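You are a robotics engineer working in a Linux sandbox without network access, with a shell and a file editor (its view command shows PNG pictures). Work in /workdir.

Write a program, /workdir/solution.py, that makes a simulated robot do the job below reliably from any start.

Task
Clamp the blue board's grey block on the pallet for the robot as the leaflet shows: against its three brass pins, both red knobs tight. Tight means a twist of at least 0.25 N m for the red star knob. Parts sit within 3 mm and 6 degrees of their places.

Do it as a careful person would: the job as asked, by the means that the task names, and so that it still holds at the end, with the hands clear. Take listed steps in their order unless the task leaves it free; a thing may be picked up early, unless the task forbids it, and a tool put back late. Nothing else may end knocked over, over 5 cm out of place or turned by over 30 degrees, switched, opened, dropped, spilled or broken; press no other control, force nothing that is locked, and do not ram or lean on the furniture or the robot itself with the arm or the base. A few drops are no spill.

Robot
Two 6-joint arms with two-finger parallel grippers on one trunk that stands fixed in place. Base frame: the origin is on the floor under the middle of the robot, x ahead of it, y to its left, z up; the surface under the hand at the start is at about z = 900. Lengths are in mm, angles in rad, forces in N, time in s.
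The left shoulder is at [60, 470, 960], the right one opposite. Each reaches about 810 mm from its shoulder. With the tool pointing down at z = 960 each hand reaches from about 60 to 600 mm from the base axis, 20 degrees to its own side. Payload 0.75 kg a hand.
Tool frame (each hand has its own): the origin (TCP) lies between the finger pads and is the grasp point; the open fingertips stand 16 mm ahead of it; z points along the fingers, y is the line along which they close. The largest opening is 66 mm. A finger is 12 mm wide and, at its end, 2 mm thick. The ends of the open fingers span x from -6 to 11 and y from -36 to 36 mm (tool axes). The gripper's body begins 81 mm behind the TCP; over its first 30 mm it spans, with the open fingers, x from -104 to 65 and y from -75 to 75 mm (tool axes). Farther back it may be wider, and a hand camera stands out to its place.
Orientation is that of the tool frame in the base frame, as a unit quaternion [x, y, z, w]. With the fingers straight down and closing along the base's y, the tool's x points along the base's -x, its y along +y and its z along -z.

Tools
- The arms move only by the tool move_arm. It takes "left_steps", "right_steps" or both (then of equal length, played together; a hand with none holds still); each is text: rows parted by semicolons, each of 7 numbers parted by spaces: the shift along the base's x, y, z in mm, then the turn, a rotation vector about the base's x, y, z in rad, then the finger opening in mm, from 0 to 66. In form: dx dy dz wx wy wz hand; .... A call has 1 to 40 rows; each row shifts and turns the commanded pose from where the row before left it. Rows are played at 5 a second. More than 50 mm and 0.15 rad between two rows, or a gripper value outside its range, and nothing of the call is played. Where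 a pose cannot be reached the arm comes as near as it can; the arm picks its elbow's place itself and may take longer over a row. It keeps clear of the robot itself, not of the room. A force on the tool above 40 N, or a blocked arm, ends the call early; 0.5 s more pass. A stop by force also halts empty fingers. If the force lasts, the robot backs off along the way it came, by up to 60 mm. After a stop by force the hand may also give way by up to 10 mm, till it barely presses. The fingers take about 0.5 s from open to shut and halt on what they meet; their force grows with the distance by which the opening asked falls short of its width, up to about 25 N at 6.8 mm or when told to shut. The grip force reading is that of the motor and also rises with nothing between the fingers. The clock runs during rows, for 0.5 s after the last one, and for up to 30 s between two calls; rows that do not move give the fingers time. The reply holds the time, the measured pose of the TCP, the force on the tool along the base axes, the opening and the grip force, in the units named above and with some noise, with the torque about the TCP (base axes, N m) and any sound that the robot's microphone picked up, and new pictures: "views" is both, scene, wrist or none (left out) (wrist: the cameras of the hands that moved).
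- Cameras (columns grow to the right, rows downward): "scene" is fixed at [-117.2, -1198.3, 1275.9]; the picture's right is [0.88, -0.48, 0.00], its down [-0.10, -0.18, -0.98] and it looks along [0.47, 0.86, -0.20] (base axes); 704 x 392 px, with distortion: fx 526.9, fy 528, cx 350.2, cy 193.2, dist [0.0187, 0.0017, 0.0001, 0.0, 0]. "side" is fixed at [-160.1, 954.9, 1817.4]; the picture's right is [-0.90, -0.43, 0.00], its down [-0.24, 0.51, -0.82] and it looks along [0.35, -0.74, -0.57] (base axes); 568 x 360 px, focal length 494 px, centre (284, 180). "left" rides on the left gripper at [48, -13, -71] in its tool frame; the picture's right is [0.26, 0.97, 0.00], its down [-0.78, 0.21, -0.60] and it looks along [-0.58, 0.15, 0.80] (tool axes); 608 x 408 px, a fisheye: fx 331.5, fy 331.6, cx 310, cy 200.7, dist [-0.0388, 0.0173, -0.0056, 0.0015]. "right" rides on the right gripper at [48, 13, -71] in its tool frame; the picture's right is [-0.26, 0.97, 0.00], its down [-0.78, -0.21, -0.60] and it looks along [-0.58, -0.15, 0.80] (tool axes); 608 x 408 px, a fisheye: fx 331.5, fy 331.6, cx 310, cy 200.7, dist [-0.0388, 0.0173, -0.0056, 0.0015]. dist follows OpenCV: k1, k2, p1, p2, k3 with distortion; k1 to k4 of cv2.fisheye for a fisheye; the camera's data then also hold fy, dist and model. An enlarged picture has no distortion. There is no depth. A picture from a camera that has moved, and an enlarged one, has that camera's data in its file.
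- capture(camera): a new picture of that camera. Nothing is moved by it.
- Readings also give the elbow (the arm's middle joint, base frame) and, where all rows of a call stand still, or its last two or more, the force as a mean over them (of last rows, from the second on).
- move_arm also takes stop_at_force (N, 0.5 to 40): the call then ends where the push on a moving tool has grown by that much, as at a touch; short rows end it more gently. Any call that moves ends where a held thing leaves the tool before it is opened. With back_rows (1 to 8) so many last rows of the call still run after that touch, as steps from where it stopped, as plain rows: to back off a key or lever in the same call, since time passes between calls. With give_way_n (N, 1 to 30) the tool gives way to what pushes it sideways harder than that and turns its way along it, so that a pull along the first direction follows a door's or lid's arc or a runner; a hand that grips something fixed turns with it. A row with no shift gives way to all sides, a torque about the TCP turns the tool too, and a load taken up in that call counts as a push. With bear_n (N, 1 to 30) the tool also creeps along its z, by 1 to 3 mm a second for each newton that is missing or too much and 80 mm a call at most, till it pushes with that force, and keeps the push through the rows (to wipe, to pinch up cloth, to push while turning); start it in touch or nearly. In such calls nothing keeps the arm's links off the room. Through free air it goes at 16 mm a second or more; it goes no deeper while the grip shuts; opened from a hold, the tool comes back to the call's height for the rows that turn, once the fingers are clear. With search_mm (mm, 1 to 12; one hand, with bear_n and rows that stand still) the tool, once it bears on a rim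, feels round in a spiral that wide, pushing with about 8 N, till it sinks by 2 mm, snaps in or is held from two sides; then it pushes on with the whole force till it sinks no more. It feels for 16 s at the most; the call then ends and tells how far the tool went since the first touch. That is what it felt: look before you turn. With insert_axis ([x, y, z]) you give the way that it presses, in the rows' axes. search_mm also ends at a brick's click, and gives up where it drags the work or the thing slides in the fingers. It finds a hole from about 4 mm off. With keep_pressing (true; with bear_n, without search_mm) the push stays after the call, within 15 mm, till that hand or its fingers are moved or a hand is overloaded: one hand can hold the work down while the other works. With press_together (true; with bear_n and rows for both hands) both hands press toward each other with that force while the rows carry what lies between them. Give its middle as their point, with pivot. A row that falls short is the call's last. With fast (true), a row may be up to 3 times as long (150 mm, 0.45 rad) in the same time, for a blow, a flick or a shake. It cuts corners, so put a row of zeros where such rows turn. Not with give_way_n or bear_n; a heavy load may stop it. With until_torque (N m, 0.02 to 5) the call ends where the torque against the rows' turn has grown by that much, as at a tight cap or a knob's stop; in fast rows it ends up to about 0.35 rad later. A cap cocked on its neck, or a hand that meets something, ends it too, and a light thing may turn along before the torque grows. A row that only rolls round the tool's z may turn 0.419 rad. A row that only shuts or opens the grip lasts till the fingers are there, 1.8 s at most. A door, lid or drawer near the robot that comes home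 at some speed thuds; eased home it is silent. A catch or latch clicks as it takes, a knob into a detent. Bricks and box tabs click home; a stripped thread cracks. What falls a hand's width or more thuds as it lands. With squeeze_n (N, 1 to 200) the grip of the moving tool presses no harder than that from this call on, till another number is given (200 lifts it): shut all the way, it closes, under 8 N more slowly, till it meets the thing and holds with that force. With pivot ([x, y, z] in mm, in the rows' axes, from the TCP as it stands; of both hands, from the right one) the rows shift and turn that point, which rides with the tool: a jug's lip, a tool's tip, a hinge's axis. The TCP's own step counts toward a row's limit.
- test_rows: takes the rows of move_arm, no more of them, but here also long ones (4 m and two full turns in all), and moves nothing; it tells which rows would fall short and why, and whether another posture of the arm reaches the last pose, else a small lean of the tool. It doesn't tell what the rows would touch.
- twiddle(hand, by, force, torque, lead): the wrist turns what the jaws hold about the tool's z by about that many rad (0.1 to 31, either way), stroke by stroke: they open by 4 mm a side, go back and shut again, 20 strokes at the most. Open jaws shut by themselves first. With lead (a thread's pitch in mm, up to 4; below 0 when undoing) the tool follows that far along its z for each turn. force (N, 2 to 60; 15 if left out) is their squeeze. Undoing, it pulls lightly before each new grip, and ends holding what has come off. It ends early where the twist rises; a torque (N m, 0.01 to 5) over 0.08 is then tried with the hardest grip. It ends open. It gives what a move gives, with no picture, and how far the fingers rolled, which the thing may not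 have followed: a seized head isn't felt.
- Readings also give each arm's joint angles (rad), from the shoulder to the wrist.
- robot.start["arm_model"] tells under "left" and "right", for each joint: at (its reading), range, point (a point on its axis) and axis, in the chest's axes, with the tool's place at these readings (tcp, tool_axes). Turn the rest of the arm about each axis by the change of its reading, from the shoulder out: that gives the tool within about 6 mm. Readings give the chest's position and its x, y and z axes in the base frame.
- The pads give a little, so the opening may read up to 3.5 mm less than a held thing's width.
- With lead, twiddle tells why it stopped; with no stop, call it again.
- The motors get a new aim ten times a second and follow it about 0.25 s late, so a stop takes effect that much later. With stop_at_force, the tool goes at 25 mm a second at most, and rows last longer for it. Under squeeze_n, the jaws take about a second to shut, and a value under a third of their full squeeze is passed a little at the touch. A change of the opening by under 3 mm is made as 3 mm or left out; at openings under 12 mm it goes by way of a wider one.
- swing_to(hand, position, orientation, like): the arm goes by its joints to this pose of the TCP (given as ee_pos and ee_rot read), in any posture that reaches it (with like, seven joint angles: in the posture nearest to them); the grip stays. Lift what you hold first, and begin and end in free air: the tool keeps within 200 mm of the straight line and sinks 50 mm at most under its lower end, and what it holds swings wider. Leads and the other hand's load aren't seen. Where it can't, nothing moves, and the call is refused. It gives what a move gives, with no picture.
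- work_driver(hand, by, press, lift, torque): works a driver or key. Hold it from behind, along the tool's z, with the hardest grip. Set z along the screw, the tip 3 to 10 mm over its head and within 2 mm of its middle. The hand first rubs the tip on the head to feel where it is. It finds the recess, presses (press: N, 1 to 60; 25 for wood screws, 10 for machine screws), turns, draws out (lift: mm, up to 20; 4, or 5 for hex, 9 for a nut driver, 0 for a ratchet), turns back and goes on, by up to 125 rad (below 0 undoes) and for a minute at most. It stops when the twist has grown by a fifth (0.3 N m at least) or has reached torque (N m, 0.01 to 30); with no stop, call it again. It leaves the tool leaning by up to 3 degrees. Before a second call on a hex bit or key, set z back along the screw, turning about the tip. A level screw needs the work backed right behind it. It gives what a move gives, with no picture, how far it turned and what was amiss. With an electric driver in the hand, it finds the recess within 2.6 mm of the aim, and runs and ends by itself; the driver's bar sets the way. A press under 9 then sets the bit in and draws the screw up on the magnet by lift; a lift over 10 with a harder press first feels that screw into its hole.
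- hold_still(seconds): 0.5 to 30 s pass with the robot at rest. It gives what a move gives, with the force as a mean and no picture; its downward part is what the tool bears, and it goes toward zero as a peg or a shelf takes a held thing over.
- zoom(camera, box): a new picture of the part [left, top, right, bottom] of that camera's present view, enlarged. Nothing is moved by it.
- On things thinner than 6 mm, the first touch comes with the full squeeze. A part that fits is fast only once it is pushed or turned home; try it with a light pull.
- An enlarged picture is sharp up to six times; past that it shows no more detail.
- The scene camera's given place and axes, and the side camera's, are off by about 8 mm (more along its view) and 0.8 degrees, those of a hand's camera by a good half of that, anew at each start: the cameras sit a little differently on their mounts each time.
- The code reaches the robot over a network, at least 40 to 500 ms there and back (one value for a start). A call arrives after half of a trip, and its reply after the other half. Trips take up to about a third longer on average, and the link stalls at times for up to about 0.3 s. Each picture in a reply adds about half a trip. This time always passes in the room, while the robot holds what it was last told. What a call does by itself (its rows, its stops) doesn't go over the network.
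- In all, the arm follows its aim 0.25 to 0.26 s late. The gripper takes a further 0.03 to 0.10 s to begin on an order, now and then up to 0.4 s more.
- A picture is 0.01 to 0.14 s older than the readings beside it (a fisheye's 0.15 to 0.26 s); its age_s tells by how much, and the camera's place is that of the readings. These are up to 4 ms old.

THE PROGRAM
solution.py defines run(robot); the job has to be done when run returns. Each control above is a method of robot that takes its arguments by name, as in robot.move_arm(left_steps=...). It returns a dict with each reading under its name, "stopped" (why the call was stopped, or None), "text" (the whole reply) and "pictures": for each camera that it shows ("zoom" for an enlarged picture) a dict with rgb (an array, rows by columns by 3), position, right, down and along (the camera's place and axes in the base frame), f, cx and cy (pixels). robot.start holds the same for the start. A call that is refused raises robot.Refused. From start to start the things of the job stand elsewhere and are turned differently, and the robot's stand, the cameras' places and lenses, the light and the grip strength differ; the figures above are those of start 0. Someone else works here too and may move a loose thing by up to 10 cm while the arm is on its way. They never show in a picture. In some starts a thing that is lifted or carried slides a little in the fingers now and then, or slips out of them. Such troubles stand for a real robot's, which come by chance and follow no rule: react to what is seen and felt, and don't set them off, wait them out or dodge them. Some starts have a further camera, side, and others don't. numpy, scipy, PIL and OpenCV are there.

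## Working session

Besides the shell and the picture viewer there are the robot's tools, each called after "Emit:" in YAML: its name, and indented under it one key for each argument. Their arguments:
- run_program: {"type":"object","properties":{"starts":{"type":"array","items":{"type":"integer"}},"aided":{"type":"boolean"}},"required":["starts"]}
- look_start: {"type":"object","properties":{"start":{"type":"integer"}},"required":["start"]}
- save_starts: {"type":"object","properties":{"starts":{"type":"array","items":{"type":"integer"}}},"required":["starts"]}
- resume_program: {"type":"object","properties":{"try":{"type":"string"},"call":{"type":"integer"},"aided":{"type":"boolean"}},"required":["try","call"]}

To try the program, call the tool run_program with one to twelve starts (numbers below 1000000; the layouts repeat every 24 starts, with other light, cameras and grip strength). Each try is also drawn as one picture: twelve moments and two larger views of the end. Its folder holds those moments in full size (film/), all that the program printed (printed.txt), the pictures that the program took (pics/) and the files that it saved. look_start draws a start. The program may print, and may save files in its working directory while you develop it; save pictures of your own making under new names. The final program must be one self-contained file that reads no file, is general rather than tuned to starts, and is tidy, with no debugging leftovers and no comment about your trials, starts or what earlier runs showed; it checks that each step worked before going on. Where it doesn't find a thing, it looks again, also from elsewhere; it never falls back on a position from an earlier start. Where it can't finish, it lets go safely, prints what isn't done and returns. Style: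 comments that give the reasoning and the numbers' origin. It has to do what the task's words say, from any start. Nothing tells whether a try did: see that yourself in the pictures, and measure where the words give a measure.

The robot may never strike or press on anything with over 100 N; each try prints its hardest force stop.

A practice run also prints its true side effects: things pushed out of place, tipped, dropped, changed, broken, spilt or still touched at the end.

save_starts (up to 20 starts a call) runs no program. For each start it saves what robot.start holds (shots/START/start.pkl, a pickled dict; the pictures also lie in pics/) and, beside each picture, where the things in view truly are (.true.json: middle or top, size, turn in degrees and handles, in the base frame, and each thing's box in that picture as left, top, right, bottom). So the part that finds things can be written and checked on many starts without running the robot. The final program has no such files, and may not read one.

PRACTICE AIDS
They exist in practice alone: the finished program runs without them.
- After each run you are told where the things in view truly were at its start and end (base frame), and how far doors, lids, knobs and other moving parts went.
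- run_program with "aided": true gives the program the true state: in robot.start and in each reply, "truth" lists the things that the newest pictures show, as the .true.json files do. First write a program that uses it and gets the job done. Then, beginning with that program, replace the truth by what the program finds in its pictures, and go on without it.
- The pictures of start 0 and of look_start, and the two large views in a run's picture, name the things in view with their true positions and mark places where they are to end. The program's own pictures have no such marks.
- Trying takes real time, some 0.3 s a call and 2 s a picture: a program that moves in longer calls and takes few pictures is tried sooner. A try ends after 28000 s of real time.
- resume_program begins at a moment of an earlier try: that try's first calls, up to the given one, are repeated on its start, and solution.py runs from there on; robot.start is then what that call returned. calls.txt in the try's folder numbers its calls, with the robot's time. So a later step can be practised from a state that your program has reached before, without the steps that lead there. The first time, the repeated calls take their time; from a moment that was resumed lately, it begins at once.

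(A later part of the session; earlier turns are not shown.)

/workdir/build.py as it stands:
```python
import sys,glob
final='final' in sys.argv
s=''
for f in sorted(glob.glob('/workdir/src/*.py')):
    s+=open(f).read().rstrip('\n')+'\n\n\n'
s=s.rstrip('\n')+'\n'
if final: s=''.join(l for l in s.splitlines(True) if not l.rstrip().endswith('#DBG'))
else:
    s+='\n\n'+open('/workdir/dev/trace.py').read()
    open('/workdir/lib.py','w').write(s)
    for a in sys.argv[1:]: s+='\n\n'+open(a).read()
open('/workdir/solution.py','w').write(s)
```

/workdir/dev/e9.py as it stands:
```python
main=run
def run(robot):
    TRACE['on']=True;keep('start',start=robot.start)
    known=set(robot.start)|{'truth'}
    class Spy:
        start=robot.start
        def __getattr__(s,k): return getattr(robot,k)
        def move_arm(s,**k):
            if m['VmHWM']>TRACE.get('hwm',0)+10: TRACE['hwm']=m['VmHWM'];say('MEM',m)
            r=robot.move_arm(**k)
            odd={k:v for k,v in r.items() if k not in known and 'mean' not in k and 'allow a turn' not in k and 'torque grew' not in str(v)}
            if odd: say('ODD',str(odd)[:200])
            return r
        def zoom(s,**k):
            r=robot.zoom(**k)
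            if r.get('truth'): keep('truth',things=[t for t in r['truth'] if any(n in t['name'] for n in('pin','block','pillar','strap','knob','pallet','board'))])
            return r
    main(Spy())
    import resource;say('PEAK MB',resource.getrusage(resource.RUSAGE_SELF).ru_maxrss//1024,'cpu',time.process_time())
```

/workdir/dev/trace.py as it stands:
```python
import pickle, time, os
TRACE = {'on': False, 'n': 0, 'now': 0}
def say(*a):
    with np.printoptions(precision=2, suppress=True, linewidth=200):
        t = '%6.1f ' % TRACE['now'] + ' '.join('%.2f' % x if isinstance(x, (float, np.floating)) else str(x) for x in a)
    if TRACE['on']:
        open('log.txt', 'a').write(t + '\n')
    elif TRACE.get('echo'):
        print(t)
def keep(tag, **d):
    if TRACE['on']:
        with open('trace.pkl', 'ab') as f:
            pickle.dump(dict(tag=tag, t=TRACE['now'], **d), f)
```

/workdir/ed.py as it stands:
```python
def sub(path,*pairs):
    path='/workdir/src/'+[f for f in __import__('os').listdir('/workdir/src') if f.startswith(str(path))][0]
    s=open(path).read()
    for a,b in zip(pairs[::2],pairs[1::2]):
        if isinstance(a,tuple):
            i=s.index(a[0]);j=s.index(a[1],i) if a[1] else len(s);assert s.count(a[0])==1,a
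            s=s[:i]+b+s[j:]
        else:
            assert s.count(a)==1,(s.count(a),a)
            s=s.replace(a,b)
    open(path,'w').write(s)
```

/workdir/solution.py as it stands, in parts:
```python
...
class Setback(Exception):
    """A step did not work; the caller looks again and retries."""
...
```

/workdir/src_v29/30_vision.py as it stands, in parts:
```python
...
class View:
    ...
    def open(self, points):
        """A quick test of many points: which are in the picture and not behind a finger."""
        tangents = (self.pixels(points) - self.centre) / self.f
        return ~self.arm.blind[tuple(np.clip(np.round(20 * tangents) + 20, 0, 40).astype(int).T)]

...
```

```bash
cd /workdir; cat > e.py <<'E'
from ed import sub
sub(40,'''    def note(self, reply):
''','''    def call(self, control, **arguments):
        try:
            return getattr(self.robot, control)(**arguments)
        except self.robot.Refused as refusal:
            raise Setback(f"{control} was refused: {refusal}") from refusal

    def note(self, reply):
''','self.note(self.robot.move_arm(**{','self.note(self.call("move_arm", **{','self.robot.zoom(camera=','self.call("zoom", camera=')
sub(70,'except (Setback, robot.Refused, np.linalg.LinAlgError)','except (Setback, np.linalg.LinAlgError)')
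E
python3 e.py; python3 build.py dev/e9.py; python3 build.py final; wc solution.py; python3 -m pyflakes solution.py 2>&1 | head; python3 -c "import solution"; grep -nE "say\(|keep\(|TRACE|DBG|truth|pickle|open\(" solution.py; grep -niE "#.*(start [0-9]|trial|run[s ]|tried|earlier)" solution.py; sed -n 50,330p solution.py
```

```text
  2007  13291 101758 solution.py
python3.13: No module named pyflakes
438:    def open(self, points):
709:        weights = [view.open(middles) for view in views] * np.minimum(250 / ranges, 1) ** 2

def rot(vector):
    """The matrix of a rotation vector."""
    return Rotation.from_rotvec(vector).as_matrix()


def rotvec(R):
    return Rotation.from_matrix(R).as_rotvec()


def turn(axis, angle):
    """The pose that turns about an axis; a stack of them for several angles."""
    return pose(rot(np.multiply.outer(angle, axis)))


def inv(T):
    Rt = np.swapaxes(T[..., :3, :3], -1, -2)
    return pose(Rt, -(Rt @ T[..., :3, 3:])[..., 0])


def apply(T, points):
    """Points under one pose, or (n, 3) points under each pose of a stack."""
    p = T[:3, 3] if T.ndim == 2 else T[:, None, :3, 3]
    return np.asarray(points, float) @ np.swapaxes(T[..., :3, :3], -1, -2) + p


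def nudge(T, twist):
    """T shifted by twist[:3] and turned about its own origin by twist[3:], in outer axes."""
    return pose(rot(twist[..., 3:]) @ T[:3, :3], T[:3, 3] + twist[..., :3])


def gap(A, B):
    """The twist for which nudge(A, twist) is B."""
    return np.r_[B[:3, 3] - A[:3, 3], rotvec(B[:3, :3] @ A[:3, :3].T)]


def spread(sigmas, R=np.eye(3)):
    """Covariance of a twist with these standard deviations along the axes R."""
    M = np.kron(np.eye(2), R) * np.asarray(sigmas, float)
    return M @ M.T


def yaw_of(v):
    return np.arctan2(v[..., 1], v[..., 0])


def wrap(angle):
    return (angle + np.pi) % (2 * np.pi) - np.pi


# ---------------------------------------------------------------- shapes
# One description of each thing serves to find its edges in a picture, to tell
# what it hides and to keep the hand clear of it. An edge sample is a row of
# 12: place, tangent, outward direction and tint. The tint is the mix of R, G
# and B that is stronger inside the edge than outside; ANY takes any contrast.

ANY = np.zeros(3)
DARK = -np.ones(3) / 3
YELLOW = np.array([0.5, 0.5, -1])
BLUE = np.array([-1.0, 0, 1])
RED = np.array([1, -0.5, -0.5])


def line(a, b, outward, tint, step):
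    """Edge samples from a to b, about step mm apart."""
    a, b = np.asarray(a, float), np.asarray(b, float)
    n = max(1, int(norm(b - a) / step + 0.4))
    along = (np.arange(n)[:, None] + 0.5) / n
    return np.hstack([a + along * (b - a), np.tile(np.r_[unit(b - a), outward, tint], (n, 1))])


def loop(corners, tint, step=4):
    """Edge samples round a level outline that runs anticlockwise."""
    return np.vstack([line(a, b, unit(np.cross(b - a, EZ)), tint, step)
                      for a, b in zip(corners, np.roll(corners, -1, 0))])


def circle(r, z, x=0, y=0, n=24):
    """A polygon whose sides straddle the circle."""
    a = np.arange(n) * 2 * np.pi / n
    r = 2 * r / (1 + np.cos(np.pi / n))
    return np.c_[x + r * np.cos(a), y + r * np.sin(a), np.full(n, z)]


def oblong(x0, x1, y0, y1, z):
    return np.array([[x0, y0, z], [x1, y0, z], [x1, y1, z], [x0, y1, z]], float)


class Solid:
    """A convex solid between a lower and an upper outline."""

    def __init__(self, low, high, tint=ANY, step=4):
        n = len(low)
        sides = unit(np.cross(np.roll(low, -1, 0) - low, high - low))
        self.corners = np.vstack([low, high])
        self.normals = np.vstack([sides, -EZ, EZ])
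        self.offsets = np.r_[(sides * low).sum(1), -low[0, 2], high[0, 2]]
        samples, faces = [], []
        for i in range(n):
            j = (i + 1) % n
            for a, b, pair in ((low[i], low[j], [i, n]), (high[i], high[j], [i, n + 1]),
                               (low[j], high[j], [i, j])):
                samples.append(line(a, b, self.normals[pair].sum(0), tint, step))
                faces += [pair] * len(samples[-1])
        self.samples, self.faces = np.vstack(samples), np.array(faces)
        # The seams between the facets of a round thing show only as its outline.
        self.sharp = self.normals[self.faces].prod(1).sum(1) < 0.9

    def outline_above(self, z):
        """The solid, showing no edges but its outline above z."""
        above = self.samples[:, 2] > z
        self.samples, self.faces, self.sharp = self.samples[above], self.faces[above], False
        return self

    def rims(self):
        """The solid, showing no edges but the level ones."""
        level = np.abs(self.samples[:, 5]) < 0.5
        self.samples, self.faces, self.sharp = self.samples[level], self.faces[level], self.sharp[level]
        return self

    def edges(self, eye):
        """The outline and the sharp edges on the side toward the eye."""
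        facing = (self.normals @ eye > self.offsets)[self.faces].sum(1)
        inner = self.samples[(facing == 2) & self.sharp]
        inner[:, 9:] = ANY
        return np.vstack([self.samples[facing == 1], inner])

    def hides(self, eye, points, grow):
        """Which points the solid, grown by that many mm, hides from the eye."""
        room = self.offsets + grow - self.normals @ eye
        rate = (points - eye) @ self.normals.T
        t = room / np.where(np.abs(rate) < 1e-9, 1e-9, rate)
        enter = np.where(rate < 0, t, 0).max(1, initial=0)
        return enter < np.where(rate >= 0, t, 1).min(1, initial=1)

    def skin(self):
        """Points on the faces, about 9 mm apart."""
        axes = [np.linspace(a, b, int((b - a) / 9) + 2)
                for a, b in zip(self.corners.min(0), self.corners.max(0))]
        grid = np.stack(np.meshgrid(*axes), -1).reshape(-1, 3)
        return grid[np.abs(self.distance(grid) + 2) < 2.01]

    def distance(self, points):
        """Distance from the surface, negative inside; too small rather than too large."""
        return (points @ self.normals.T - self.offsets).max(-1)


def box(x0, x1, y0, y1, z0, z1, tint=ANY, step=4):
    return Solid(oblong(x0, x1, y0, y1, z0), oblong(x0, x1, y0, y1, z1), tint, step)


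def rod(r, z0, z1, tint=ANY, x=0, y=0, step=2.5):
    return Solid(circle(r, z0, x, y), circle(r, z1, x, y), tint, step)


class Shape:
    """Solids, and marks (holes, paint) on their level faces.

    If other solids give the edges (drawn), slack tells how deep inside these may lie.
    """

    def __init__(self, name, solids, marks=(), drawn=None, slack=0.2):
        self.name, self.solids, self.marks, self.slack = name, solids, list(marks), slack
        self.drawn = solids if drawn is None else drawn
        self.corners = np.vstack([s.corners for s in solids])

    @cached_property
    def points(self):
        """Points all over the surface, closer together than a stud is thick."""
        points = np.vstack([self.corners] + [s.samples[:, :3] for s in self.solids]
                           + [s.skin() for s in self.solids])
        return points[np.unique(np.round(points / 8), axis=0, return_index=True)[1]]

    def edges(self, eye):
        """The edge samples that an eye at this point of the shape's frame sees."""
        samples = np.vstack([s.edges(eye) for s in self.drawn] + self.marks)
        # An edge that points at the eye shrinks to a few pixels, so it keeps as few samples.
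        across = norm(np.cross(unit(samples[:, :3] - eye), samples[:, 3:6]), axis=1)
        samples = samples[np.arange(len(samples)) * 0.618 % 1 < 1.5 * across]
        return samples[~self.hides(eye, samples[:, :3], -self.slack)]

    def hides(self, eye, points, grow):
        return np.any([s.hides(eye, points, grow) for s in self.solids], 0)

    def distance(self, points):
        return np.min([s.distance(points) for s in self.solids], 0)


# ---------------------------------------------------------------- the things
# The program works in the pallet's frame: origin in the middle of its top, x away
# from the robot, y to the left. Sizes are those of the kit, measured in close-ups.

BENCH, BOARD_TOP = -24.0, -4.2  # the pallet is 24 thick, the board 20
PIN_HOLES = [(25.4, 22), (25.4, -22), (0, 44.4)]  # the one between the others comes first
PILLAR_HOLES = [(0, 102), (0, -102)]
STUDS = [(0, 66), (0, -66)]
STUD_TOP = 85.0
BOARD_HOLES = [(-60, 25), (-60, 75), (-60, 125), (60, 60), (60, 120)]

STUD_RODS = [rod(4.7, 0, STUD_TOP, DARK, x, y, 5) for x, y in STUDS]
PALLET = Shape(
    "pallet", [box(-65, 65, -125, 125, BENCH, 0)] + STUD_RODS, drawn=STUD_RODS,
    marks=[loop(oblong(-62, -48, -125, 125, 0), YELLOW, 6),
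           loop(oblong(-65, 65, -125, 125, 0), ANY, 12)]
    + [loop(circle(6.05, 0, x, y, 16), DARK) for x, y in PIN_HOLES + PILLAR_HOLES]
    + [loop(circle(4.75, 0, x, y, 16), DARK) for x in (-36, 36) for y in (-110, 110)])
# The board's sides may lie in deep shade, so only its top is sure to be blue.
SLAB = box(-95, 95, -150, 150, -20, 0, ANY, 12)
BOARD = Shape(
    "board", [SLAB] + [box(-80, 18, y - 3, y + 3, 0, 7) for y in (-111, -65)], drawn=[SLAB], slack=0.8,
    marks=[loop(oblong(-95, 95, -150, 150, 0), BLUE, 6)]
    + [loop(circle(5.5, -0.55, x, y, 16), DARK) for x, y in BOARD_HOLES])


def lathe(tint, *profile):
    """The solids of a round thing, from pairs of radius and height, bottom up."""
    return [Solid(circle(*a), circle(*b), tint, 2.5)
            for a, b in zip(profile, profile[1:]) if b[1] > a[1]]


def strap_outline(z):
    """From the stud's hole, the heel is 48 long and the tapered nose 44."""
    return np.c_[[-48, 26, 44, 44, 26, -48], [-13, -13, -7, 7, 13, 13], np.full(6, float(z))]


def star_outline(z):
    """Six lobes of radius 20, with notches between them down to 16.6."""
    angles = (60 * np.arange(6)[:, None] + [-5.7, 5.7, 16.6, 43.4]).ravel() * DEG
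    radii = np.tile([16.6, 16.6, 20, 20], 6)
    return np.c_[radii * np.cos(angles), radii * np.sin(angles), np.full(24, z)]


class Loose(Shape):
    """A thing that may lie anywhere, any way up.

    turns: how many turns about z leave it alike; flips: whether it is alike upside down.
    colour: a tint, and the least share of it that the thing shows in any light.
    """

    def __init__(self, name, solids, turns, flips, colour=(ANY, 0), **more):
        super().__init__(name, solids, **more)
        self.colour, self.round, self.foot = colour, turns > 6, -self.corners[:, 2].min()
        self.twins = turn(EZ, 2 * np.pi * np.arange(turns) / turns)
        if flips:
            self.twins = np.vstack([self.twins, self.twins @ turn(EX, np.pi)])


def grasp(width, holds, frame=np.eye(4), leans=np.arange(-180, 180, 7.5)):
    """Grips that close along a frame's y on that width, as rows of pose, width and cost.

    holds: x, z and cost of the places to grip. The fingertips, 16 mm ahead of the TCP
    and 2.5 mm aside, should reach well past them.
    """
    return [(frame @ shift(x, 0, z) @ turn(EY, np.pi + lean * DEG) @ shift(-2.5, 0, past - 16),
             width, cost + shallow)
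            for x, z, cost in holds for past, shallow in ((9, 0), (4.5, 0.6)) for lean in leans]


class Kind(Loose):
    """A kind of part, which stands upright in its own frame.

    weight: in N. goals: its places on the pallet. entry: how far it sinks there after the
    first touch. sides: the ways in which it may be laid down on a flat surface.
    """

    def __init__(self, name, solids, weight, grips, goals, entry, sides, **more):
        super().__init__(name, solids, **more)
        self.weight, self.goals, self.entry, self.sides = weight, goals, entry, sides
        self.grips, self.widths, self.grip_costs = (np.array(column) for column in zip(*grips))


# A grip costs more the farther it is from a part's centre of mass or from its flat faces.
UPRIGHT, TOPPLED, FROM_ABOVE = np.eye(4), turn(EY, np.pi / 2), np.arange(-75, 76, 7.5)
PIN = Kind(
    "pin", lathe(ANY, (3.9, -26), (4.85, -25), (4.85, -12), (8, -12), (8, 10.5), (6.9, 12)),
    weight=0.5, turns=24, flips=False, colour=(YELLOW, 0.07), sides=[TOPPLED],
    grips=grasp(16, [(0, 4, 0)], leans=np.arange(-105, 106, 7.5))
    + grasp(16, [(0, -4, 0.5)], leans=np.arange(105, 256, 15))
    + sum((grasp(38, [(0, 0, 2)], shift(z=-7) @ turn(EX, way * np.pi / 2), [0]) for way in (1, -1)), []),
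    goals=[shift(x, y, 12) for x, y in PIN_HOLES], entry=14)
BLOCK = Kind(
```

```bash
cd /workdir; sed -i 's/def open(self, points)/def in_sight(self, points)/' src/30_vision.py; sed -i 's/view\.open(middles)/view.in_sight(middles)/' src/37_search.py; python3 build.py dev/e9.py; python3 build.py final; cp -r src src_v30; cp solution.py final_v30.py; awk 'length>110' solution.py; python3 - <<'E'
import ast,builtins,re
s=open('solution.py').read();t=ast.parse(s)
defs=[n.name for n in ast.walk(t) if isinstance(n,(ast.FunctionDef,ast.ClassDef))]+[n.id for n in ast.walk(t) if isinstance(n,ast.Name) and isinstance(n.ctx,ast.Store)]+[n.attr for n in ast.walk(t) if isinstance(n,ast.Attribute) and isinstance(n.ctx,ast.Store)]
print('unused',[d for d in set(defs) if len(re.findall(r'\b'+d+r'\b',s))<2])
known=set(defs)|set(dir(builtins))|{a.arg for a in ast.walk(t) if isinstance(a,ast.arg)}|{a.asname or a.name for a in ast.walk(t) if isinstance(a,ast.alias)}|{h.name for h in ast.walk(t) if isinstance(h,ast.ExceptHandler)}
print('unknown',{n.id for n in ast.walk(t) if isinstance(n,ast.Name)}-known)
E
```

```text
unused []
unknown set()
```

Emit:
run_program:
  starts: [77,78,80,83,84,85,86,87,88,89]

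```text
start 77: the program ran to its end; ended at 1482 s after 767 calls; force stops 0; side effects: none; picture: runs/030_start77/film.png
truly, at the start (base frame, mm): brass stop pin middle [276.0, -102.0, 919.0], turned -100.0 degrees; brass stop pin middle [330.0, -135.0, 925.0], turned -90.0 degrees; brass stop pin middle [330.0, -185.0, 925.0], turned -90.0 degrees; small grey block middle [390.0, -135.0, 952.0], turned -90.0 degrees; heel pillar middle [291.0, -44.0, 943.0], turned -81.0 degrees; black clamp strap middle [328.0, -295.0, 933.0], turned -90.0 degrees; heel pillar middle [457.0, -45.0, 943.0], turned -59.0 degrees; black clamp strap middle [388.0, -295.0, 933.0], turned -90.0 degrees; red star knob middle [453.0, -240.0, 935.0], turned -90.0 degrees; red star knob middle [453.0, -320.0, 935.0], turned -90.0 degrees; clamp kit board middle [390.0, -210.0, 913.0], turned -90.0 degrees; steel pallet middle [460.0, 120.0, 955.0], turned -90.0 degrees; red T-handle vice wrench middle [599.0, -201.0, 912.0], turned -85.0 degrees; swarf tin middle [590.0, -320.0, 925.0], turned -90.0 degrees; pallet leaflet middle [685.0, 87.0, 1033.0], turned -92.0 degrees
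truly, at the end (base frame, mm): brass stop pin middle [485.0, 142.0, 929.0], turned -36.0 degrees; brass stop pin middle [485.0, 98.0, 929.0], turned -23.0 degrees; brass stop pin middle [459.0, 165.0, 929.0], turned -134.0 degrees; small grey block middle [460.0, 121.0, 956.0], turned -90.0 degrees; heel pillar middle [459.0, 222.0, 956.0], turned 57.0 degrees; black clamp strap middle [459.0, 52.0, 994.0], turned -90.0 degrees; heel pillar middle [459.0, 19.0, 956.0], turned 13.0 degrees; black clamp strap middle [459.0, 189.0, 994.0], turned 90.0 degrees; red star knob middle [460.0, 187.0, 1015.0], turned -38.0 degrees; red star knob middle [459.0, 55.0, 1015.0], turned -51.0 degrees; clamp kit board middle [390.0, -210.0, 913.0], turned -90.0 degrees; paint brush middle [580.0, -510.0, 908.0], turned -82.0 degrees; swarf tin middle [590.0, -320.0, 925.0], turned -90.0 degrees; blue shop rag middle [622.0, 418.0, 901.0], its own corners [[506.0, 527.0, 901.0], [512.0, 309.0, 901.0], [732.0, 314.0, 901.0], [726.0, 531.0, 901.0]], 100% lying open
truly, parts that move: front vice jaw slides from -12 (shut) to 22 (open) mm: 0 at the start, 0 to 0 on the way, 0 at the end
Setback: a block is not where it was.
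The block is clamped.

start 78: the program ran to its end; ended at 1034 s after 538 calls; force stops 0; side effects: none; picture: runs/030_start78/film.png
truly, at the start (base frame, mm): brass stop pin middle [282.0, 120.0, 919.0], turned -82.0 degrees; brass stop pin middle [278.0, 90.0, 919.0], turned -91.0 degrees; brass stop pin middle [330.0, 15.0, 925.0], turned -90.0 degrees; small grey block middle [390.0, 65.0, 952.0], turned -90.0 degrees; heel pillar middle [298.0, -180.0, 943.0], turned 133.0 degrees; black clamp strap middle [328.0, -95.0, 933.0], turned -90.0 degrees; heel pillar middle [505.0, 157.0, 943.0], turned -133.0 degrees; black clamp strap middle [388.0, -95.0, 933.0], turned -90.0 degrees; red star knob middle [453.0, -40.0, 935.0], turned -90.0 degrees; red star knob middle [453.0, -120.0, 935.0], turned -90.0 degrees; clamp kit board middle [390.0, -10.0, 913.0], turned -90.0 degrees; steel pallet middle [460.0, 320.0, 955.0], turned -90.0 degrees; red T-handle vice wrench middle [599.0, -1.0, 912.0], turned -85.0 degrees; swarf tin middle [590.0, -120.0, 925.0], turned -90.0 degrees
truly, at the end (base frame, mm): brass stop pin middle [485.0, 298.0, 929.0], turned -69.0 degrees; brass stop pin middle [485.0, 342.0, 929.0], turned -55.0 degrees; brass stop pin middle [460.0, 365.0, 929.0], turned -11.0 degrees; small grey block middle [460.0, 321.0, 956.0], turned -90.0 degrees; heel pillar middle [460.0, 218.0, 956.0], turned -122.0 degrees; black clamp strap middle [459.0, 388.0, 994.0], turned 89.0 degrees; heel pillar middle [459.0, 422.0, 956.0], turned -24.0 degrees; black clamp strap middle [459.0, 252.0, 994.0], turned -89.0 degrees; red star knob middle [460.0, 386.0, 1015.0], turned 20.0 degrees; red star knob middle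 [460.0, 254.0, 1015.0], turned 38.0 degrees; steel pallet middle [460.0, 320.0, 955.0], turned -90.0 degrees; paint brush middle [580.0, -310.0, 908.0], turned -82.0 degrees; blue shop rag middle [622.0, 618.0, 901.0], its own corners [[506.0, 727.0, 901.0], [512.0, 509.0, 901.0], [732.0, 514.0, 901.0], [726.0, 732.0, 901.0]], 100% lying open
truly, parts that move: red plate lock lever turns from 0 (shut) to 60 (open) degrees: 0 at the start, 0 to 0 on the way, 0 at the end; front vice jaw slides from -12 (shut) to 22 (open) mm: 0 at the start, 0 to 0 on the way, 0 at the end
Setback: a block is not where it was.
The block is clamped.

start 80: the program ran to its end; ended at 5429 s after 1506 calls; force stops 0; side effects: pl block on the floor; picture: runs/030_start80/film.png
truly, at the start (base frame, mm): brass stop pin middle [288.0, 54.0, 919.0], turned 127.0 degrees; brass stop pin middle [283.0, -80.0, 919.0], turned 88.0 degrees; brass stop pin middle [341.0, -98.0, 925.0], turned -92.0 degrees; small grey block middle [403.0, -50.0, 952.0], turned -92.0 degrees; heel pillar middle [466.0, 64.0, 923.0], turned -7.0 degrees; black clamp strap middle [335.0, -208.0, 933.0], turned -92.0 degrees; heel pillar middle [337.0, 83.0, 911.0], turned -177.0 degrees; black clamp strap middle [395.0, -210.0, 933.0], turned -92.0 degrees; red star knob middle [462.0, -157.0, 935.0], turned -92.0 degrees; red star knob middle [459.0, -237.0, 935.0], turned -92.0 degrees; clamp kit board middle [400.0, -125.0, 913.0], turned -92.0 degrees; steel pallet middle [460.0, 220.0, 955.0], turned -90.0 degrees; red T-handle vice wrench middle [599.0, -101.0, 912.0], turned -85.0 degrees; swarf curl middle [570.0, -220.0, 909.0], turned -99.0 degrees; swarf curl middle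 [583.0, -223.0, 909.0], turned -93.0 degrees; swarf tin middle [590.0, -220.0, 925.0], turned -90.0 degrees
truly, at the end (base frame, mm): brass stop pin middle [485.0, 242.0, 929.0], turned 161.0 degrees; brass stop pin middle [485.0, 198.0, 929.0], turned 30.0 degrees; brass stop pin middle [460.0, 264.0, 929.0], turned -125.0 degrees; small grey block middle [218.0, -226.0, 36.0], turned 121.0 degrees; heel pillar middle [466.0, 64.0, 923.0], turned -7.0 degrees; black clamp strap middle [335.0, -208.0, 933.0], turned -92.0 degrees; heel pillar middle [337.0, 83.0, 911.0], turned -177.0 degrees; black clamp strap middle [395.0, -210.0, 933.0], turned -92.0 degrees; red star knob middle [462.0, -157.0, 935.0], turned -92.0 degrees; red star knob middle [459.0, -237.0, 935.0], turned -92.0 degrees; steel pallet middle [460.0, 220.0, 955.0], turned -90.0 degrees; paint brush middle [580.0, -410.0, 908.0], turned -82.0 degrees; blue shop rag middle [622.0, 518.0, 901.0], its own corners [[506.0, 627.0, 901.0], [512.0, 409.0, 901.0], [732.0, 414.0, 901.0], [726.0, 631.0, 901.0]], 100% lying open; clamp kit board middle [400.0, -125.0, 913.0], turned -92.0 degrees
truly, parts that move: front vice jaw slides from -12 (shut) to 22 (open) mm: 0 at the start, 0 to 0 on the way, 0 at the end
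Setback: a block is not where it was.
Setback: a block is nowhere to be seen.
Setback: a block is nowhere to be seen.
Setback: a block is nowhere to be seen.
Setback: a block is not in the fingers.
Setback: a block is nowhere to be seen.
Setback: a block is nowhere to be seen.
Setback: a block is not where it was.
Setback: a block is nowhere to be seen.
Setback: a block is nowhere to be seen.
Setback: a block is nowhere to be seen.
Setback: a block is nowhere to be seen.
Setback: a block is nowhere to be seen.
Setback: a block is nowhere to be seen.
Setback: a block is nowhere to be seen.
Setback: a block is nowhere to be seen.
Setback: a block is nowhere to be seen.
Setback: a block is not in the fingers.
Setback: a block is nowhere to be seen.
Not done: 1 x block, 2 x pillar, 2 x strap, 2 x knob.

start 83: the program ran to its end; ended at 1436 s after 802 calls; force stops 0; side effects: none; picture: runs/030_start83/film.png
truly, at the start (base frame, mm): brass stop pin middle [286.0, -109.0, 919.0], turned -173.0 degrees; brass stop pin middle [330.0, -185.0, 925.0], turned -90.0 degrees; brass stop pin middle [330.0, -235.0, 925.0], turned -90.0 degrees; small grey block middle [390.0, -185.0, 952.0], turned -90.0 degrees; heel pillar middle [477.0, -72.0, 926.0], turned 160.0 degrees; black clamp strap middle [328.0, -345.0, 933.0], turned -90.0 degrees; heel pillar middle [504.0, -373.0, 943.0], turned 177.0 degrees; black clamp strap middle [388.0, -345.0, 933.0], turned -90.0 degrees; red star knob middle [453.0, -290.0, 935.0], turned -90.0 degrees; red star knob middle [453.0, -370.0, 935.0], turned -90.0 degrees; clamp kit board middle [390.0, -260.0, 913.0], turned -90.0 degrees; blue shop rag middle [622.0, 368.0, 901.0], its own corners [[506.0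, 477.0, 901.0], [512.0, 259.0, 901.0], [732.0, 264.0, 901.0], [726.0, 482.0, 901.0]], 100% lying open; red T-handle vice wrench middle [599.0, -251.0, 912.0], turned -85.0 degrees; swarf tin middle [590.0, -370.0, 925.0], turned -90.0 degrees; job card middle [570.0, 700.0, 840.0], turned -94.0 degrees; paint brush middle [580.0, -560.0, 908.0], turned -82.0 degrees
truly, at the end (base frame, mm): brass stop pin middle [486.0, 92.0, 929.0], turned 176.0 degrees; brass stop pin middle [460.0, 115.0, 929.0], turned -120.0 degrees; brass stop pin middle [486.0, 48.0, 929.0], turned -44.0 degrees; small grey block middle [460.0, 71.0, 956.0], turned -90.0 degrees; heel pillar middle [460.0, -32.0, 956.0], turned 170.0 degrees; black clamp strap middle [460.0, 2.0, 994.0], turned -90.0 degrees; heel pillar middle [460.0, 172.0, 956.0], turned -102.0 degrees; black clamp strap middle [459.0, 138.0, 994.0], turned 90.0 degrees; red star knob middle [460.0, 136.0, 1015.0], turned 21.0 degrees; red star knob middle [460.0, 4.0, 1015.0], turned -114.0 degrees; clamp kit board middle [390.0, -260.0, 913.0], turned -90.0 degrees; paint brush middle [580.0, -560.0, 908.0], turned -82.0 degrees; swarf tin middle [590.0, -370.0, 925.0], turned -90.0 degrees; swarf curl middle [610.0, -373.0, 909.0], turned -81.0 degrees; red T-handle vice wrench middle [599.0, -251.0, 912.0], turned -85.0 degrees; blue shop rag middle [622.0, 368.0, 901.0], its own corners [[506.0, 477.0, 901.0], [512.0, 259.0, 901.0], [732.0, 264.0, 901.0], [726.0, 482.0, 901.0]], 100% lying open
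truly, parts that move: red plate lock lever turns from 0 (shut) to 60 (open) degrees: 0 at the start, 0 to 0 on the way, 0 at the end; front vice jaw slides from -12 (shut) to 22 (open) mm: 0 at the start, 0 to 0 on the way, 0 at the end
Setback: a block is not where it was.
The block is clamped.

start 84: the program ran to its end; ended at 1464 s after 720 calls; force stops 0; side effects: none; picture: runs/030_start84/film.png
truly, at the start (base frame, mm): brass stop pin middle [284.0, 52.0, 919.0], turned -78.0 degrees; brass stop pin middle [330.0, -54.0, 925.0], turned -89.0 degrees; brass stop pin middle [332.0, -104.0, 925.0], turned -89.0 degrees; small grey block middle [390.0, -52.0, 952.0], turned -89.0 degrees; heel pillar middle [437.0, 65.0, 923.0], turned 177.0 degrees; black clamp strap middle [333.0, -214.0, 933.0], turned -89.0 degrees; heel pillar middle [368.0, 51.0, 943.0], turned -50.0 degrees; black clamp strap middle [393.0, -212.0, 933.0], turned -89.0 degrees; red star knob middle [456.0, -156.0, 935.0], turned -89.0 degrees; red star knob middle [458.0, -236.0, 935.0], turned -89.0 degrees; clamp kit board middle [392.0, -127.0, 913.0], turned -89.0 degrees; steel pallet middle [460.0, 220.0, 955.0], turned -90.0 degrees; red T-handle vice wrench middle [599.0, -101.0, 912.0], turned -85.0 degrees; swarf tin middle [590.0, -220.0, 925.0], turned -90.0 degrees; swarf curl middle [583.0, -223.0, 909.0], turned -93.0 degrees; pallet leaflet middle [664.0, 187.0, 1033.0], turned -92.0 degrees
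truly, at the end (base frame, mm): brass stop pin middle [485.0, 242.0, 929.0], turned -26.0 degrees; brass stop pin middle [486.0, 198.0, 929.0], turned -144.0 degrees; brass stop pin middle [460.0, 265.0, 929.0], turned -126.0 degrees; small grey block middle [459.0, 221.0, 956.0], turned -90.0 degrees; heel pillar middle [460.0, 322.0, 956.0], turned 19.0 degrees; black clamp strap middle [460.0, 288.0, 994.0], turned 91.0 degrees; heel pillar middle [460.0, 118.0, 956.0], turned -123.0 degrees; black clamp strap middle [460.0, 153.0, 994.0], turned -89.0 degrees; red star knob middle [460.0, 154.0, 1015.0], turned -128.0 degrees; red star knob middle [460.0, 286.0, 1015.0], turned -36.0 degrees; paint brush middle [580.0, -410.0, 908.0], turned -82.0 degrees; steel pallet middle [460.0, 220.0, 955.0], turned -90.0 degrees; blue shop rag middle [622.0, 518.0, 901.0], its own corners [[506.0, 627.0, 901.0], [512.0, 409.0, 901.0], [732.0, 414.0, 901.0], [726.0, 632.0, 901.0]], 100% lying open; clamp kit board middle [392.0, -127.0, 913.0], turned -89.0 degrees
Setback: the left arm was stopped: stopped in row 5 (left hand): the held thing left the tool; the commanded pose is now the measured one.
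Setback: a knob is not where it was.
The block is clamped.

start 85: the program ran to its end; ended at 1264 s after 722 calls; force stops 0; side effects: none; picture: runs/030_start85/film.png
truly, at the start (base frame, mm): brass stop pin middle [311.0, 53.0, 919.0], turned 7.0 degrees; brass stop pin middle [319.0, -71.0, 925.0], turned -86.0 degrees; brass stop pin middle [323.0, -121.0, 925.0], turned -86.0 degrees; small grey block middle [379.0, -67.0, 952.0], turned -86.0 degrees; heel pillar middle [448.0, 49.0, 943.0], turned -37.0 degrees; black clamp strap middle [328.0, -231.0, 933.0], turned -86.0 degrees; heel pillar middle [514.0, -88.0, 925.0], turned -117.0 degrees; black clamp strap middle [388.0, -227.0, 933.0], turned -86.0 degrees; red star knob middle [449.0, -168.0, 935.0], turned -86.0 degrees; red star knob middle [454.0, -248.0, 935.0], turned -86.0 degrees; clamp kit board middle [384.0, -142.0, 913.0], turned -86.0 degrees; steel pallet middle [460.0, 220.0, 955.0], turned -90.0 degrees; red T-handle vice wrench middle [600.0, -101.0, 912.0], turned -85.0 degrees; swarf tin middle [590.0, -220.0, 925.0], turned -90.0 degrees; paint brush middle [580.0, -410.0, 908.0], turned -82.0 degrees
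truly, at the end (base frame, mm): brass stop pin middle [485.0, 242.0, 929.0], turned -23.0 degrees; brass stop pin middle [460.0, 265.0, 929.0], turned 7.0 degrees; brass stop pin middle [485.0, 198.0, 929.0], turned -75.0 degrees; small grey block middle [459.0, 221.0, 956.0], turned -90.0 degrees; heel pillar middle [460.0, 322.0, 956.0], turned 75.0 degrees; black clamp strap middle [459.0, 289.0, 994.0], turned 90.0 degrees; heel pillar middle [460.0, 118.0, 956.0], turned -159.0 degrees; black clamp strap middle [459.0, 153.0, 994.0], turned -90.0 degrees; red star knob middle [460.0, 154.0, 1015.0], turned -8.0 degrees; red star knob middle [460.0, 286.0, 1015.0], turned 39.0 degrees; steel pallet middle [460.0, 220.0, 955.0], turned -90.0 degrees; paint brush middle [580.0, -410.0, 908.0], turned -82.0 degrees; blue shop rag middle [622.0, 518.0, 901.0], its own corners [[506.0, 627.0, 901.0], [512.0, 409.0, 901.0], [732.0, 414.0, 901.0], [726.0, 631.0, 901.0]], 100% lying open; clamp kit board middle [384.0, -142.0, 913.0], turned -86.0 degrees
Setback: the left arm was stopped: stopped in row 20 (left hand): the held thing left the tool; the commanded pose is now the measured one.
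Setback: a pin is not in the fingers.
Setback: the left arm was stopped: stopped in row 9 (left hand): the held thing left the tool; the commanded pose is now the measured one.
Setback: a pin is not in the fingers.
The block is clamped.

start 86: the program ran to its end; ended at 1210 s after 679 calls; force stops 0; side effects: none; picture: runs/030_start86/film.png
truly, at the start (base frame, mm): brass stop pin middle [380.0, 65.0, 925.0], turned -90.0 degrees; brass stop pin middle [380.0, 15.0, 925.0], turned -90.0 degrees; brass stop pin middle [380.0, -35.0, 925.0], turned -90.0 degrees; small grey block middle [440.0, 15.0, 952.0], turned -90.0 degrees; heel pillar middle [498.0, 106.0, 943.0], turned -88.0 degrees; black clamp strap middle [378.0, -145.0, 933.0], turned -90.0 degrees; heel pillar middle [488.0, -227.0, 943.0], turned 136.0 degrees; black clamp strap middle [438.0, -145.0, 933.0], turned -90.0 degrees; red star knob middle [503.0, -90.0, 935.0], turned -90.0 degrees; red star knob middle [503.0, -170.0, 935.0], turned -90.0 degrees; clamp kit board middle [440.0, -60.0, 913.0], turned -90.0 degrees; steel pallet middle [510.0, 270.0, 955.0], turned -90.0 degrees
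truly, at the end (base frame, mm): brass stop pin middle [535.0, 292.0, 929.0], turned 31.0 degrees; brass stop pin middle [535.0, 248.0, 929.0], turned 3.0 degrees; brass stop pin middle [510.0, 315.0, 929.0], turned 68.0 degrees; small grey block middle [510.0, 271.0, 956.0], turned -89.0 degrees; heel pillar middle [510.0, 372.0, 956.0], turned -78.0 degrees; black clamp strap middle [509.0, 203.0, 994.0], turned -88.0 degrees; heel pillar middle [510.0, 168.0, 956.0], turned -150.0 degrees; black clamp strap middle [509.0, 338.0, 994.0], turned 90.0 degrees; red star knob middle [510.0, 336.0, 1015.0], turned -51.0 degrees; red star knob middle [510.0, 204.0, 1015.0], turned -23.0 degrees; steel pallet middle [510.0, 270.0, 955.0], turned -90.0 degrees; paint brush middle [630.0, -360.0, 908.0], turned -82.0 degrees
truly, parts that move: front vice jaw slides from -12 (shut) to 22 (open) mm: 0 at the start, 0 to 0 on the way, 0 at the end; red plate lock lever turns from 0 (shut) to 60 (open) degrees: 0 at the start, 0 to 0 on the way, 0 at the end
The block is clamped.

start 87: the program ran to its end; ended at 1544 s after 888 calls; force stops 0; side effects: none; picture: runs/030_start87/film.png
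truly, at the start (base frame, mm): brass stop pin middle [384.0, -92.0, 919.0], turned 32.0 degrees; brass stop pin middle [328.0, -144.0, 919.0], turned -150.0 degrees; brass stop pin middle [380.0, -235.0, 925.0], turned -90.0 degrees; small grey block middle [440.0, -185.0, 952.0], turned -90.0 degrees; heel pillar middle [500.0, -140.0, 952.0], turned -90.0 degrees; black clamp strap middle [378.0, -345.0, 933.0], turned -90.0 degrees; heel pillar middle [523.0, -91.0, 943.0], turned 113.0 degrees; black clamp strap middle [438.0, -345.0, 933.0], turned -90.0 degrees; red star knob middle [503.0, -290.0, 935.0], turned -90.0 degrees; red star knob middle [503.0, -370.0, 935.0], turned -90.0 degrees; clamp kit board middle [440.0, -260.0, 913.0], turned -90.0 degrees; steel pallet middle [510.0, 70.0, 955.0], turned -90.0 degrees; red T-handle vice wrench middle [649.0, -251.0, 912.0], turned -85.0 degrees; swarf tin middle [640.0, -370.0, 925.0], turned -90.0 degrees
truly, at the end (base frame, mm): brass stop pin middle [509.0, 114.0, 929.0], turned 9.0 degrees; brass stop pin middle [535.0, 91.0, 929.0], turned -150.0 degrees; brass stop pin middle [534.0, 47.0, 929.0], turned -87.0 degrees; small grey block middle [509.0, 70.0, 956.0], turned -89.0 degrees; heel pillar middle [509.0, 171.0, 956.0], turned -100.0 degrees; black clamp strap middle [509.0, 138.0, 994.0], turned 89.0 degrees; heel pillar middle [508.0, -32.0, 956.0], turned 139.0 degrees; black clamp strap middle [508.0, 1.0, 994.0], turned -90.0 degrees; red star knob middle [509.0, 135.0, 1015.0], turned 39.0 degrees; red star knob middle [508.0, 3.0, 1015.0], turned -66.0 degrees; clamp kit board middle [440.0, -260.0, 913.0], turned -90.0 degrees; paint brush middle [630.0, -560.0, 908.0], turned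 -82.0 degrees; swarf tin middle [640.0, -370.0, 925.0], turned -90.0 degrees
truly, parts that move: front vice jaw slides from -12 (shut) to 22 (open) mm: 0 at the start, 0 to 0 on the way, 0 at the end; red plate lock lever turns from 0 (shut) to 60 (open) degrees: 0 at the start, 0 to 0 on the way, 0 at the end
Setback: the right arm was stopped: stopped in row 9 (right hand): the held thing left the tool; the commanded pose is now the measured one.
Setback: a knob is not in the fingers.
The block is clamped.

start 88: the program ran to its end; ended at 1297 s after 723 calls; force stops 0; side effects: none; picture: runs/030_start88/film.png
truly, at the start (base frame, mm): brass stop pin middle [287.0, -47.0, 919.0], turned 63.0 degrees; brass stop pin middle [330.0, -135.0, 925.0], turned -90.0 degrees; brass stop pin middle [272.0, -226.0, 919.0], turned 107.0 degrees; small grey block middle [390.0, -135.0, 952.0], turned -90.0 degrees; heel pillar middle [450.0, -90.0, 952.0], turned -90.0 degrees; black clamp strap middle [328.0, -295.0, 933.0], turned -90.0 degrees; heel pillar middle [450.0, -150.0, 952.0], turned -90.0 degrees; black clamp strap middle [388.0, -295.0, 933.0], turned -90.0 degrees; red star knob middle [453.0, -240.0, 935.0], turned -90.0 degrees; red star knob middle [453.0, -320.0, 935.0], turned -90.0 degrees; clamp kit board middle [390.0, -210.0, 913.0], turned -90.0 degrees; steel pallet middle [460.0, 120.0, 955.0], turned -90.0 degrees; swarf tin middle [590.0, -320.0, 925.0], turned -90.0 degrees; swarf curl middle [597.0, -320.0, 909.0], turned -87.0 degrees; swarf curl middle [610.0, -323.0, 909.0], turned -81.0 degrees; red T-handle vice wrench middle [599.0, -201.0, 912.0], turned -85.0 degrees
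truly, at the end (base frame, mm): brass stop pin middle [485.0, 142.0, 929.0], turned 91.0 degrees; brass stop pin middle [460.0, 165.0, 929.0], turned -127.0 degrees; brass stop pin middle [485.0, 98.0, 929.0], turned -104.0 degrees; small grey block middle [460.0, 121.0, 956.0], turned 90.0 degrees; heel pillar middle [460.0, 222.0, 956.0], turned -162.0 degrees; black clamp strap middle [459.0, 189.0, 994.0], turned 90.0 degrees; heel pillar middle [460.0, 18.0, 956.0], turned -37.0 degrees; black clamp strap middle [460.0, 52.0, 994.0], turned -90.0 degrees; red star knob middle [460.0, 54.0, 1015.0], turned -117.0 degrees; red star knob middle [460.0, 186.0, 1015.0], turned -50.0 degrees; clamp kit board middle [390.0, -210.0, 913.0], turned -90.0 degrees; paint brush middle [580.0, -510.0, 908.0], turned -82.0 degrees; blue shop rag middle [622.0, 418.0, 901.0], its own corners [[506.0, 527.0, 901.0], [512.0, 309.0, 901.0], [732.0, 314.0, 901.0], [726.0, 531.0, 901.0]], 100% lying open; swarf tin middle [590.0, -320.0, 925.0], turned -90.0 degrees
truly, parts that move: front vice jaw slides from -12 (shut) to 22 (open) mm: 0 at the start, 0 to 0 on the way, 0 at the end
The block is clamped.

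start 89: the program ran to its end; ended at 1346 s after 801 calls; force stops 0; side effects: none; picture: runs/030_start89/film.png
truly, at the start (base frame, mm): brass stop pin middle [369.0, 78.0, 908.0], turned 2.0 degrees; brass stop pin middle [330.0, -35.0, 925.0], turned -90.0 degrees; brass stop pin middle [330.0, -85.0, 925.0], turned -90.0 degrees; small grey block middle [390.0, -35.0, 952.0], turned -90.0 degrees; heel pillar middle [299.0, 56.0, 943.0], turned 108.0 degrees; black clamp strap middle [328.0, -195.0, 933.0], turned -90.0 degrees; heel pillar middle [276.0, -197.0, 943.0], turned -91.0 degrees; black clamp strap middle [388.0, -195.0, 933.0], turned -90.0 degrees; red star knob middle [453.0, -140.0, 935.0], turned -90.0 degrees; red star knob middle [453.0, -220.0, 935.0], turned -90.0 degrees; clamp kit board middle [390.0, -110.0, 913.0], turned -90.0 degrees; steel pallet middle [460.0, 220.0, 955.0], turned -90.0 degrees; red T-handle vice wrench middle [599.0, -101.0, 912.0], turned -85.0 degrees; swarf tin middle [590.0, -220.0, 925.0], turned -90.0 degrees; pallet leaflet middle [684.0, 184.0, 1033.0], turned -94.0 degrees
truly, at the end (base frame, mm): brass stop pin middle [460.0, 264.0, 929.0], turned -144.0 degrees; brass stop pin middle [486.0, 242.0, 929.0], turned 40.0 degrees; brass stop pin middle [486.0, 198.0, 929.0], turned -93.0 degrees; small grey block middle [460.0, 220.0, 956.0], turned -89.0 degrees; heel pillar middle [460.0, 322.0, 956.0], turned 180.0 degrees; black clamp strap middle [460.0, 153.0, 994.0], turned -90.0 degrees; heel pillar middle [460.0, 118.0, 956.0], turned 21.0 degrees; black clamp strap middle [460.0, 287.0, 994.0], turned 90.0 degrees; red star knob middle [460.0, 286.0, 1015.0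], turned 25.0 degrees; red star knob middle [460.0, 154.0, 1015.0], turned 144.0 degrees; paint brush middle [580.0, -410.0, 908.0], turned -82.0 degrees; steel pallet middle [460.0, 220.0, 955.0], turned -90.0 degrees; blue shop rag middle [622.0, 518.0, 901.0], its own corners [[506.0, 627.0, 901.0], [512.0, 409.0, 901.0], [732.0, 414.0, 901.0], [726.0, 631.0, 901.0]], 100% lying open
truly, parts that move: front vice jaw slides from -12 (shut) to 22 (open) mm: 0 at the start, 0 to 0 on the way, 0 at the end
Setback: the right arm was stopped: stopped in row 8 (right hand): the held thing left the tool; the commanded pose is now the measured one.
Setback: a knob is not in the fingers.
The block is clamped.
```

```bash
cd /workdir; cmp solution.py final_v30.py && echo same; ls runs/030_start80 runs/030_start80/film; cat runs/030_start80/printed.txt; wc -l runs/030_start80/calls.txt; ls runs/030_start80/pics | wc -l
```

```text
same
runs/030_start80:
calls.txt
film
film.png
pics
printed.txt
solution.py

runs/030_start80/film:
00_0s.png
01_124s.png
02_203s.png
03_456s.png
04_939s.png
05_1292s.png
06_1795s.png
07_2217s.png
08_3051s.png
09_4181s.png
10_4648s.png
11_5429s.png
Setback: a block is not where it was.
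Setback: a block is nowhere to be seen.
Setback: a block is nowhere to be seen.
Setback: a block is nowhere to be seen.
Setback: a block is not in the fingers.
Setback: a block is nowhere to be seen.
Setback: a block is nowhere to be seen.
Setback: a block is not where it was.
Setback: a block is nowhere to be seen.
Setback: a block is nowhere to be seen.
Setback: a block is nowhere to be seen.
Setback: a block is nowhere to be seen.
Setback: a block is nowhere to be seen.
Setback: a block is nowhere to be seen.
Setback: a block is nowhere to be seen.
Setback: a block is nowhere to be seen.
Setback: a block is nowhere to be seen.
Setback: a block is not in the fingers.
Setback: a block is nowhere to be seen.
Not done: 1 x block, 2 x pillar, 2 x strap, 2 x knob.
1506 runs/030_start80/calls.txt
1242
```

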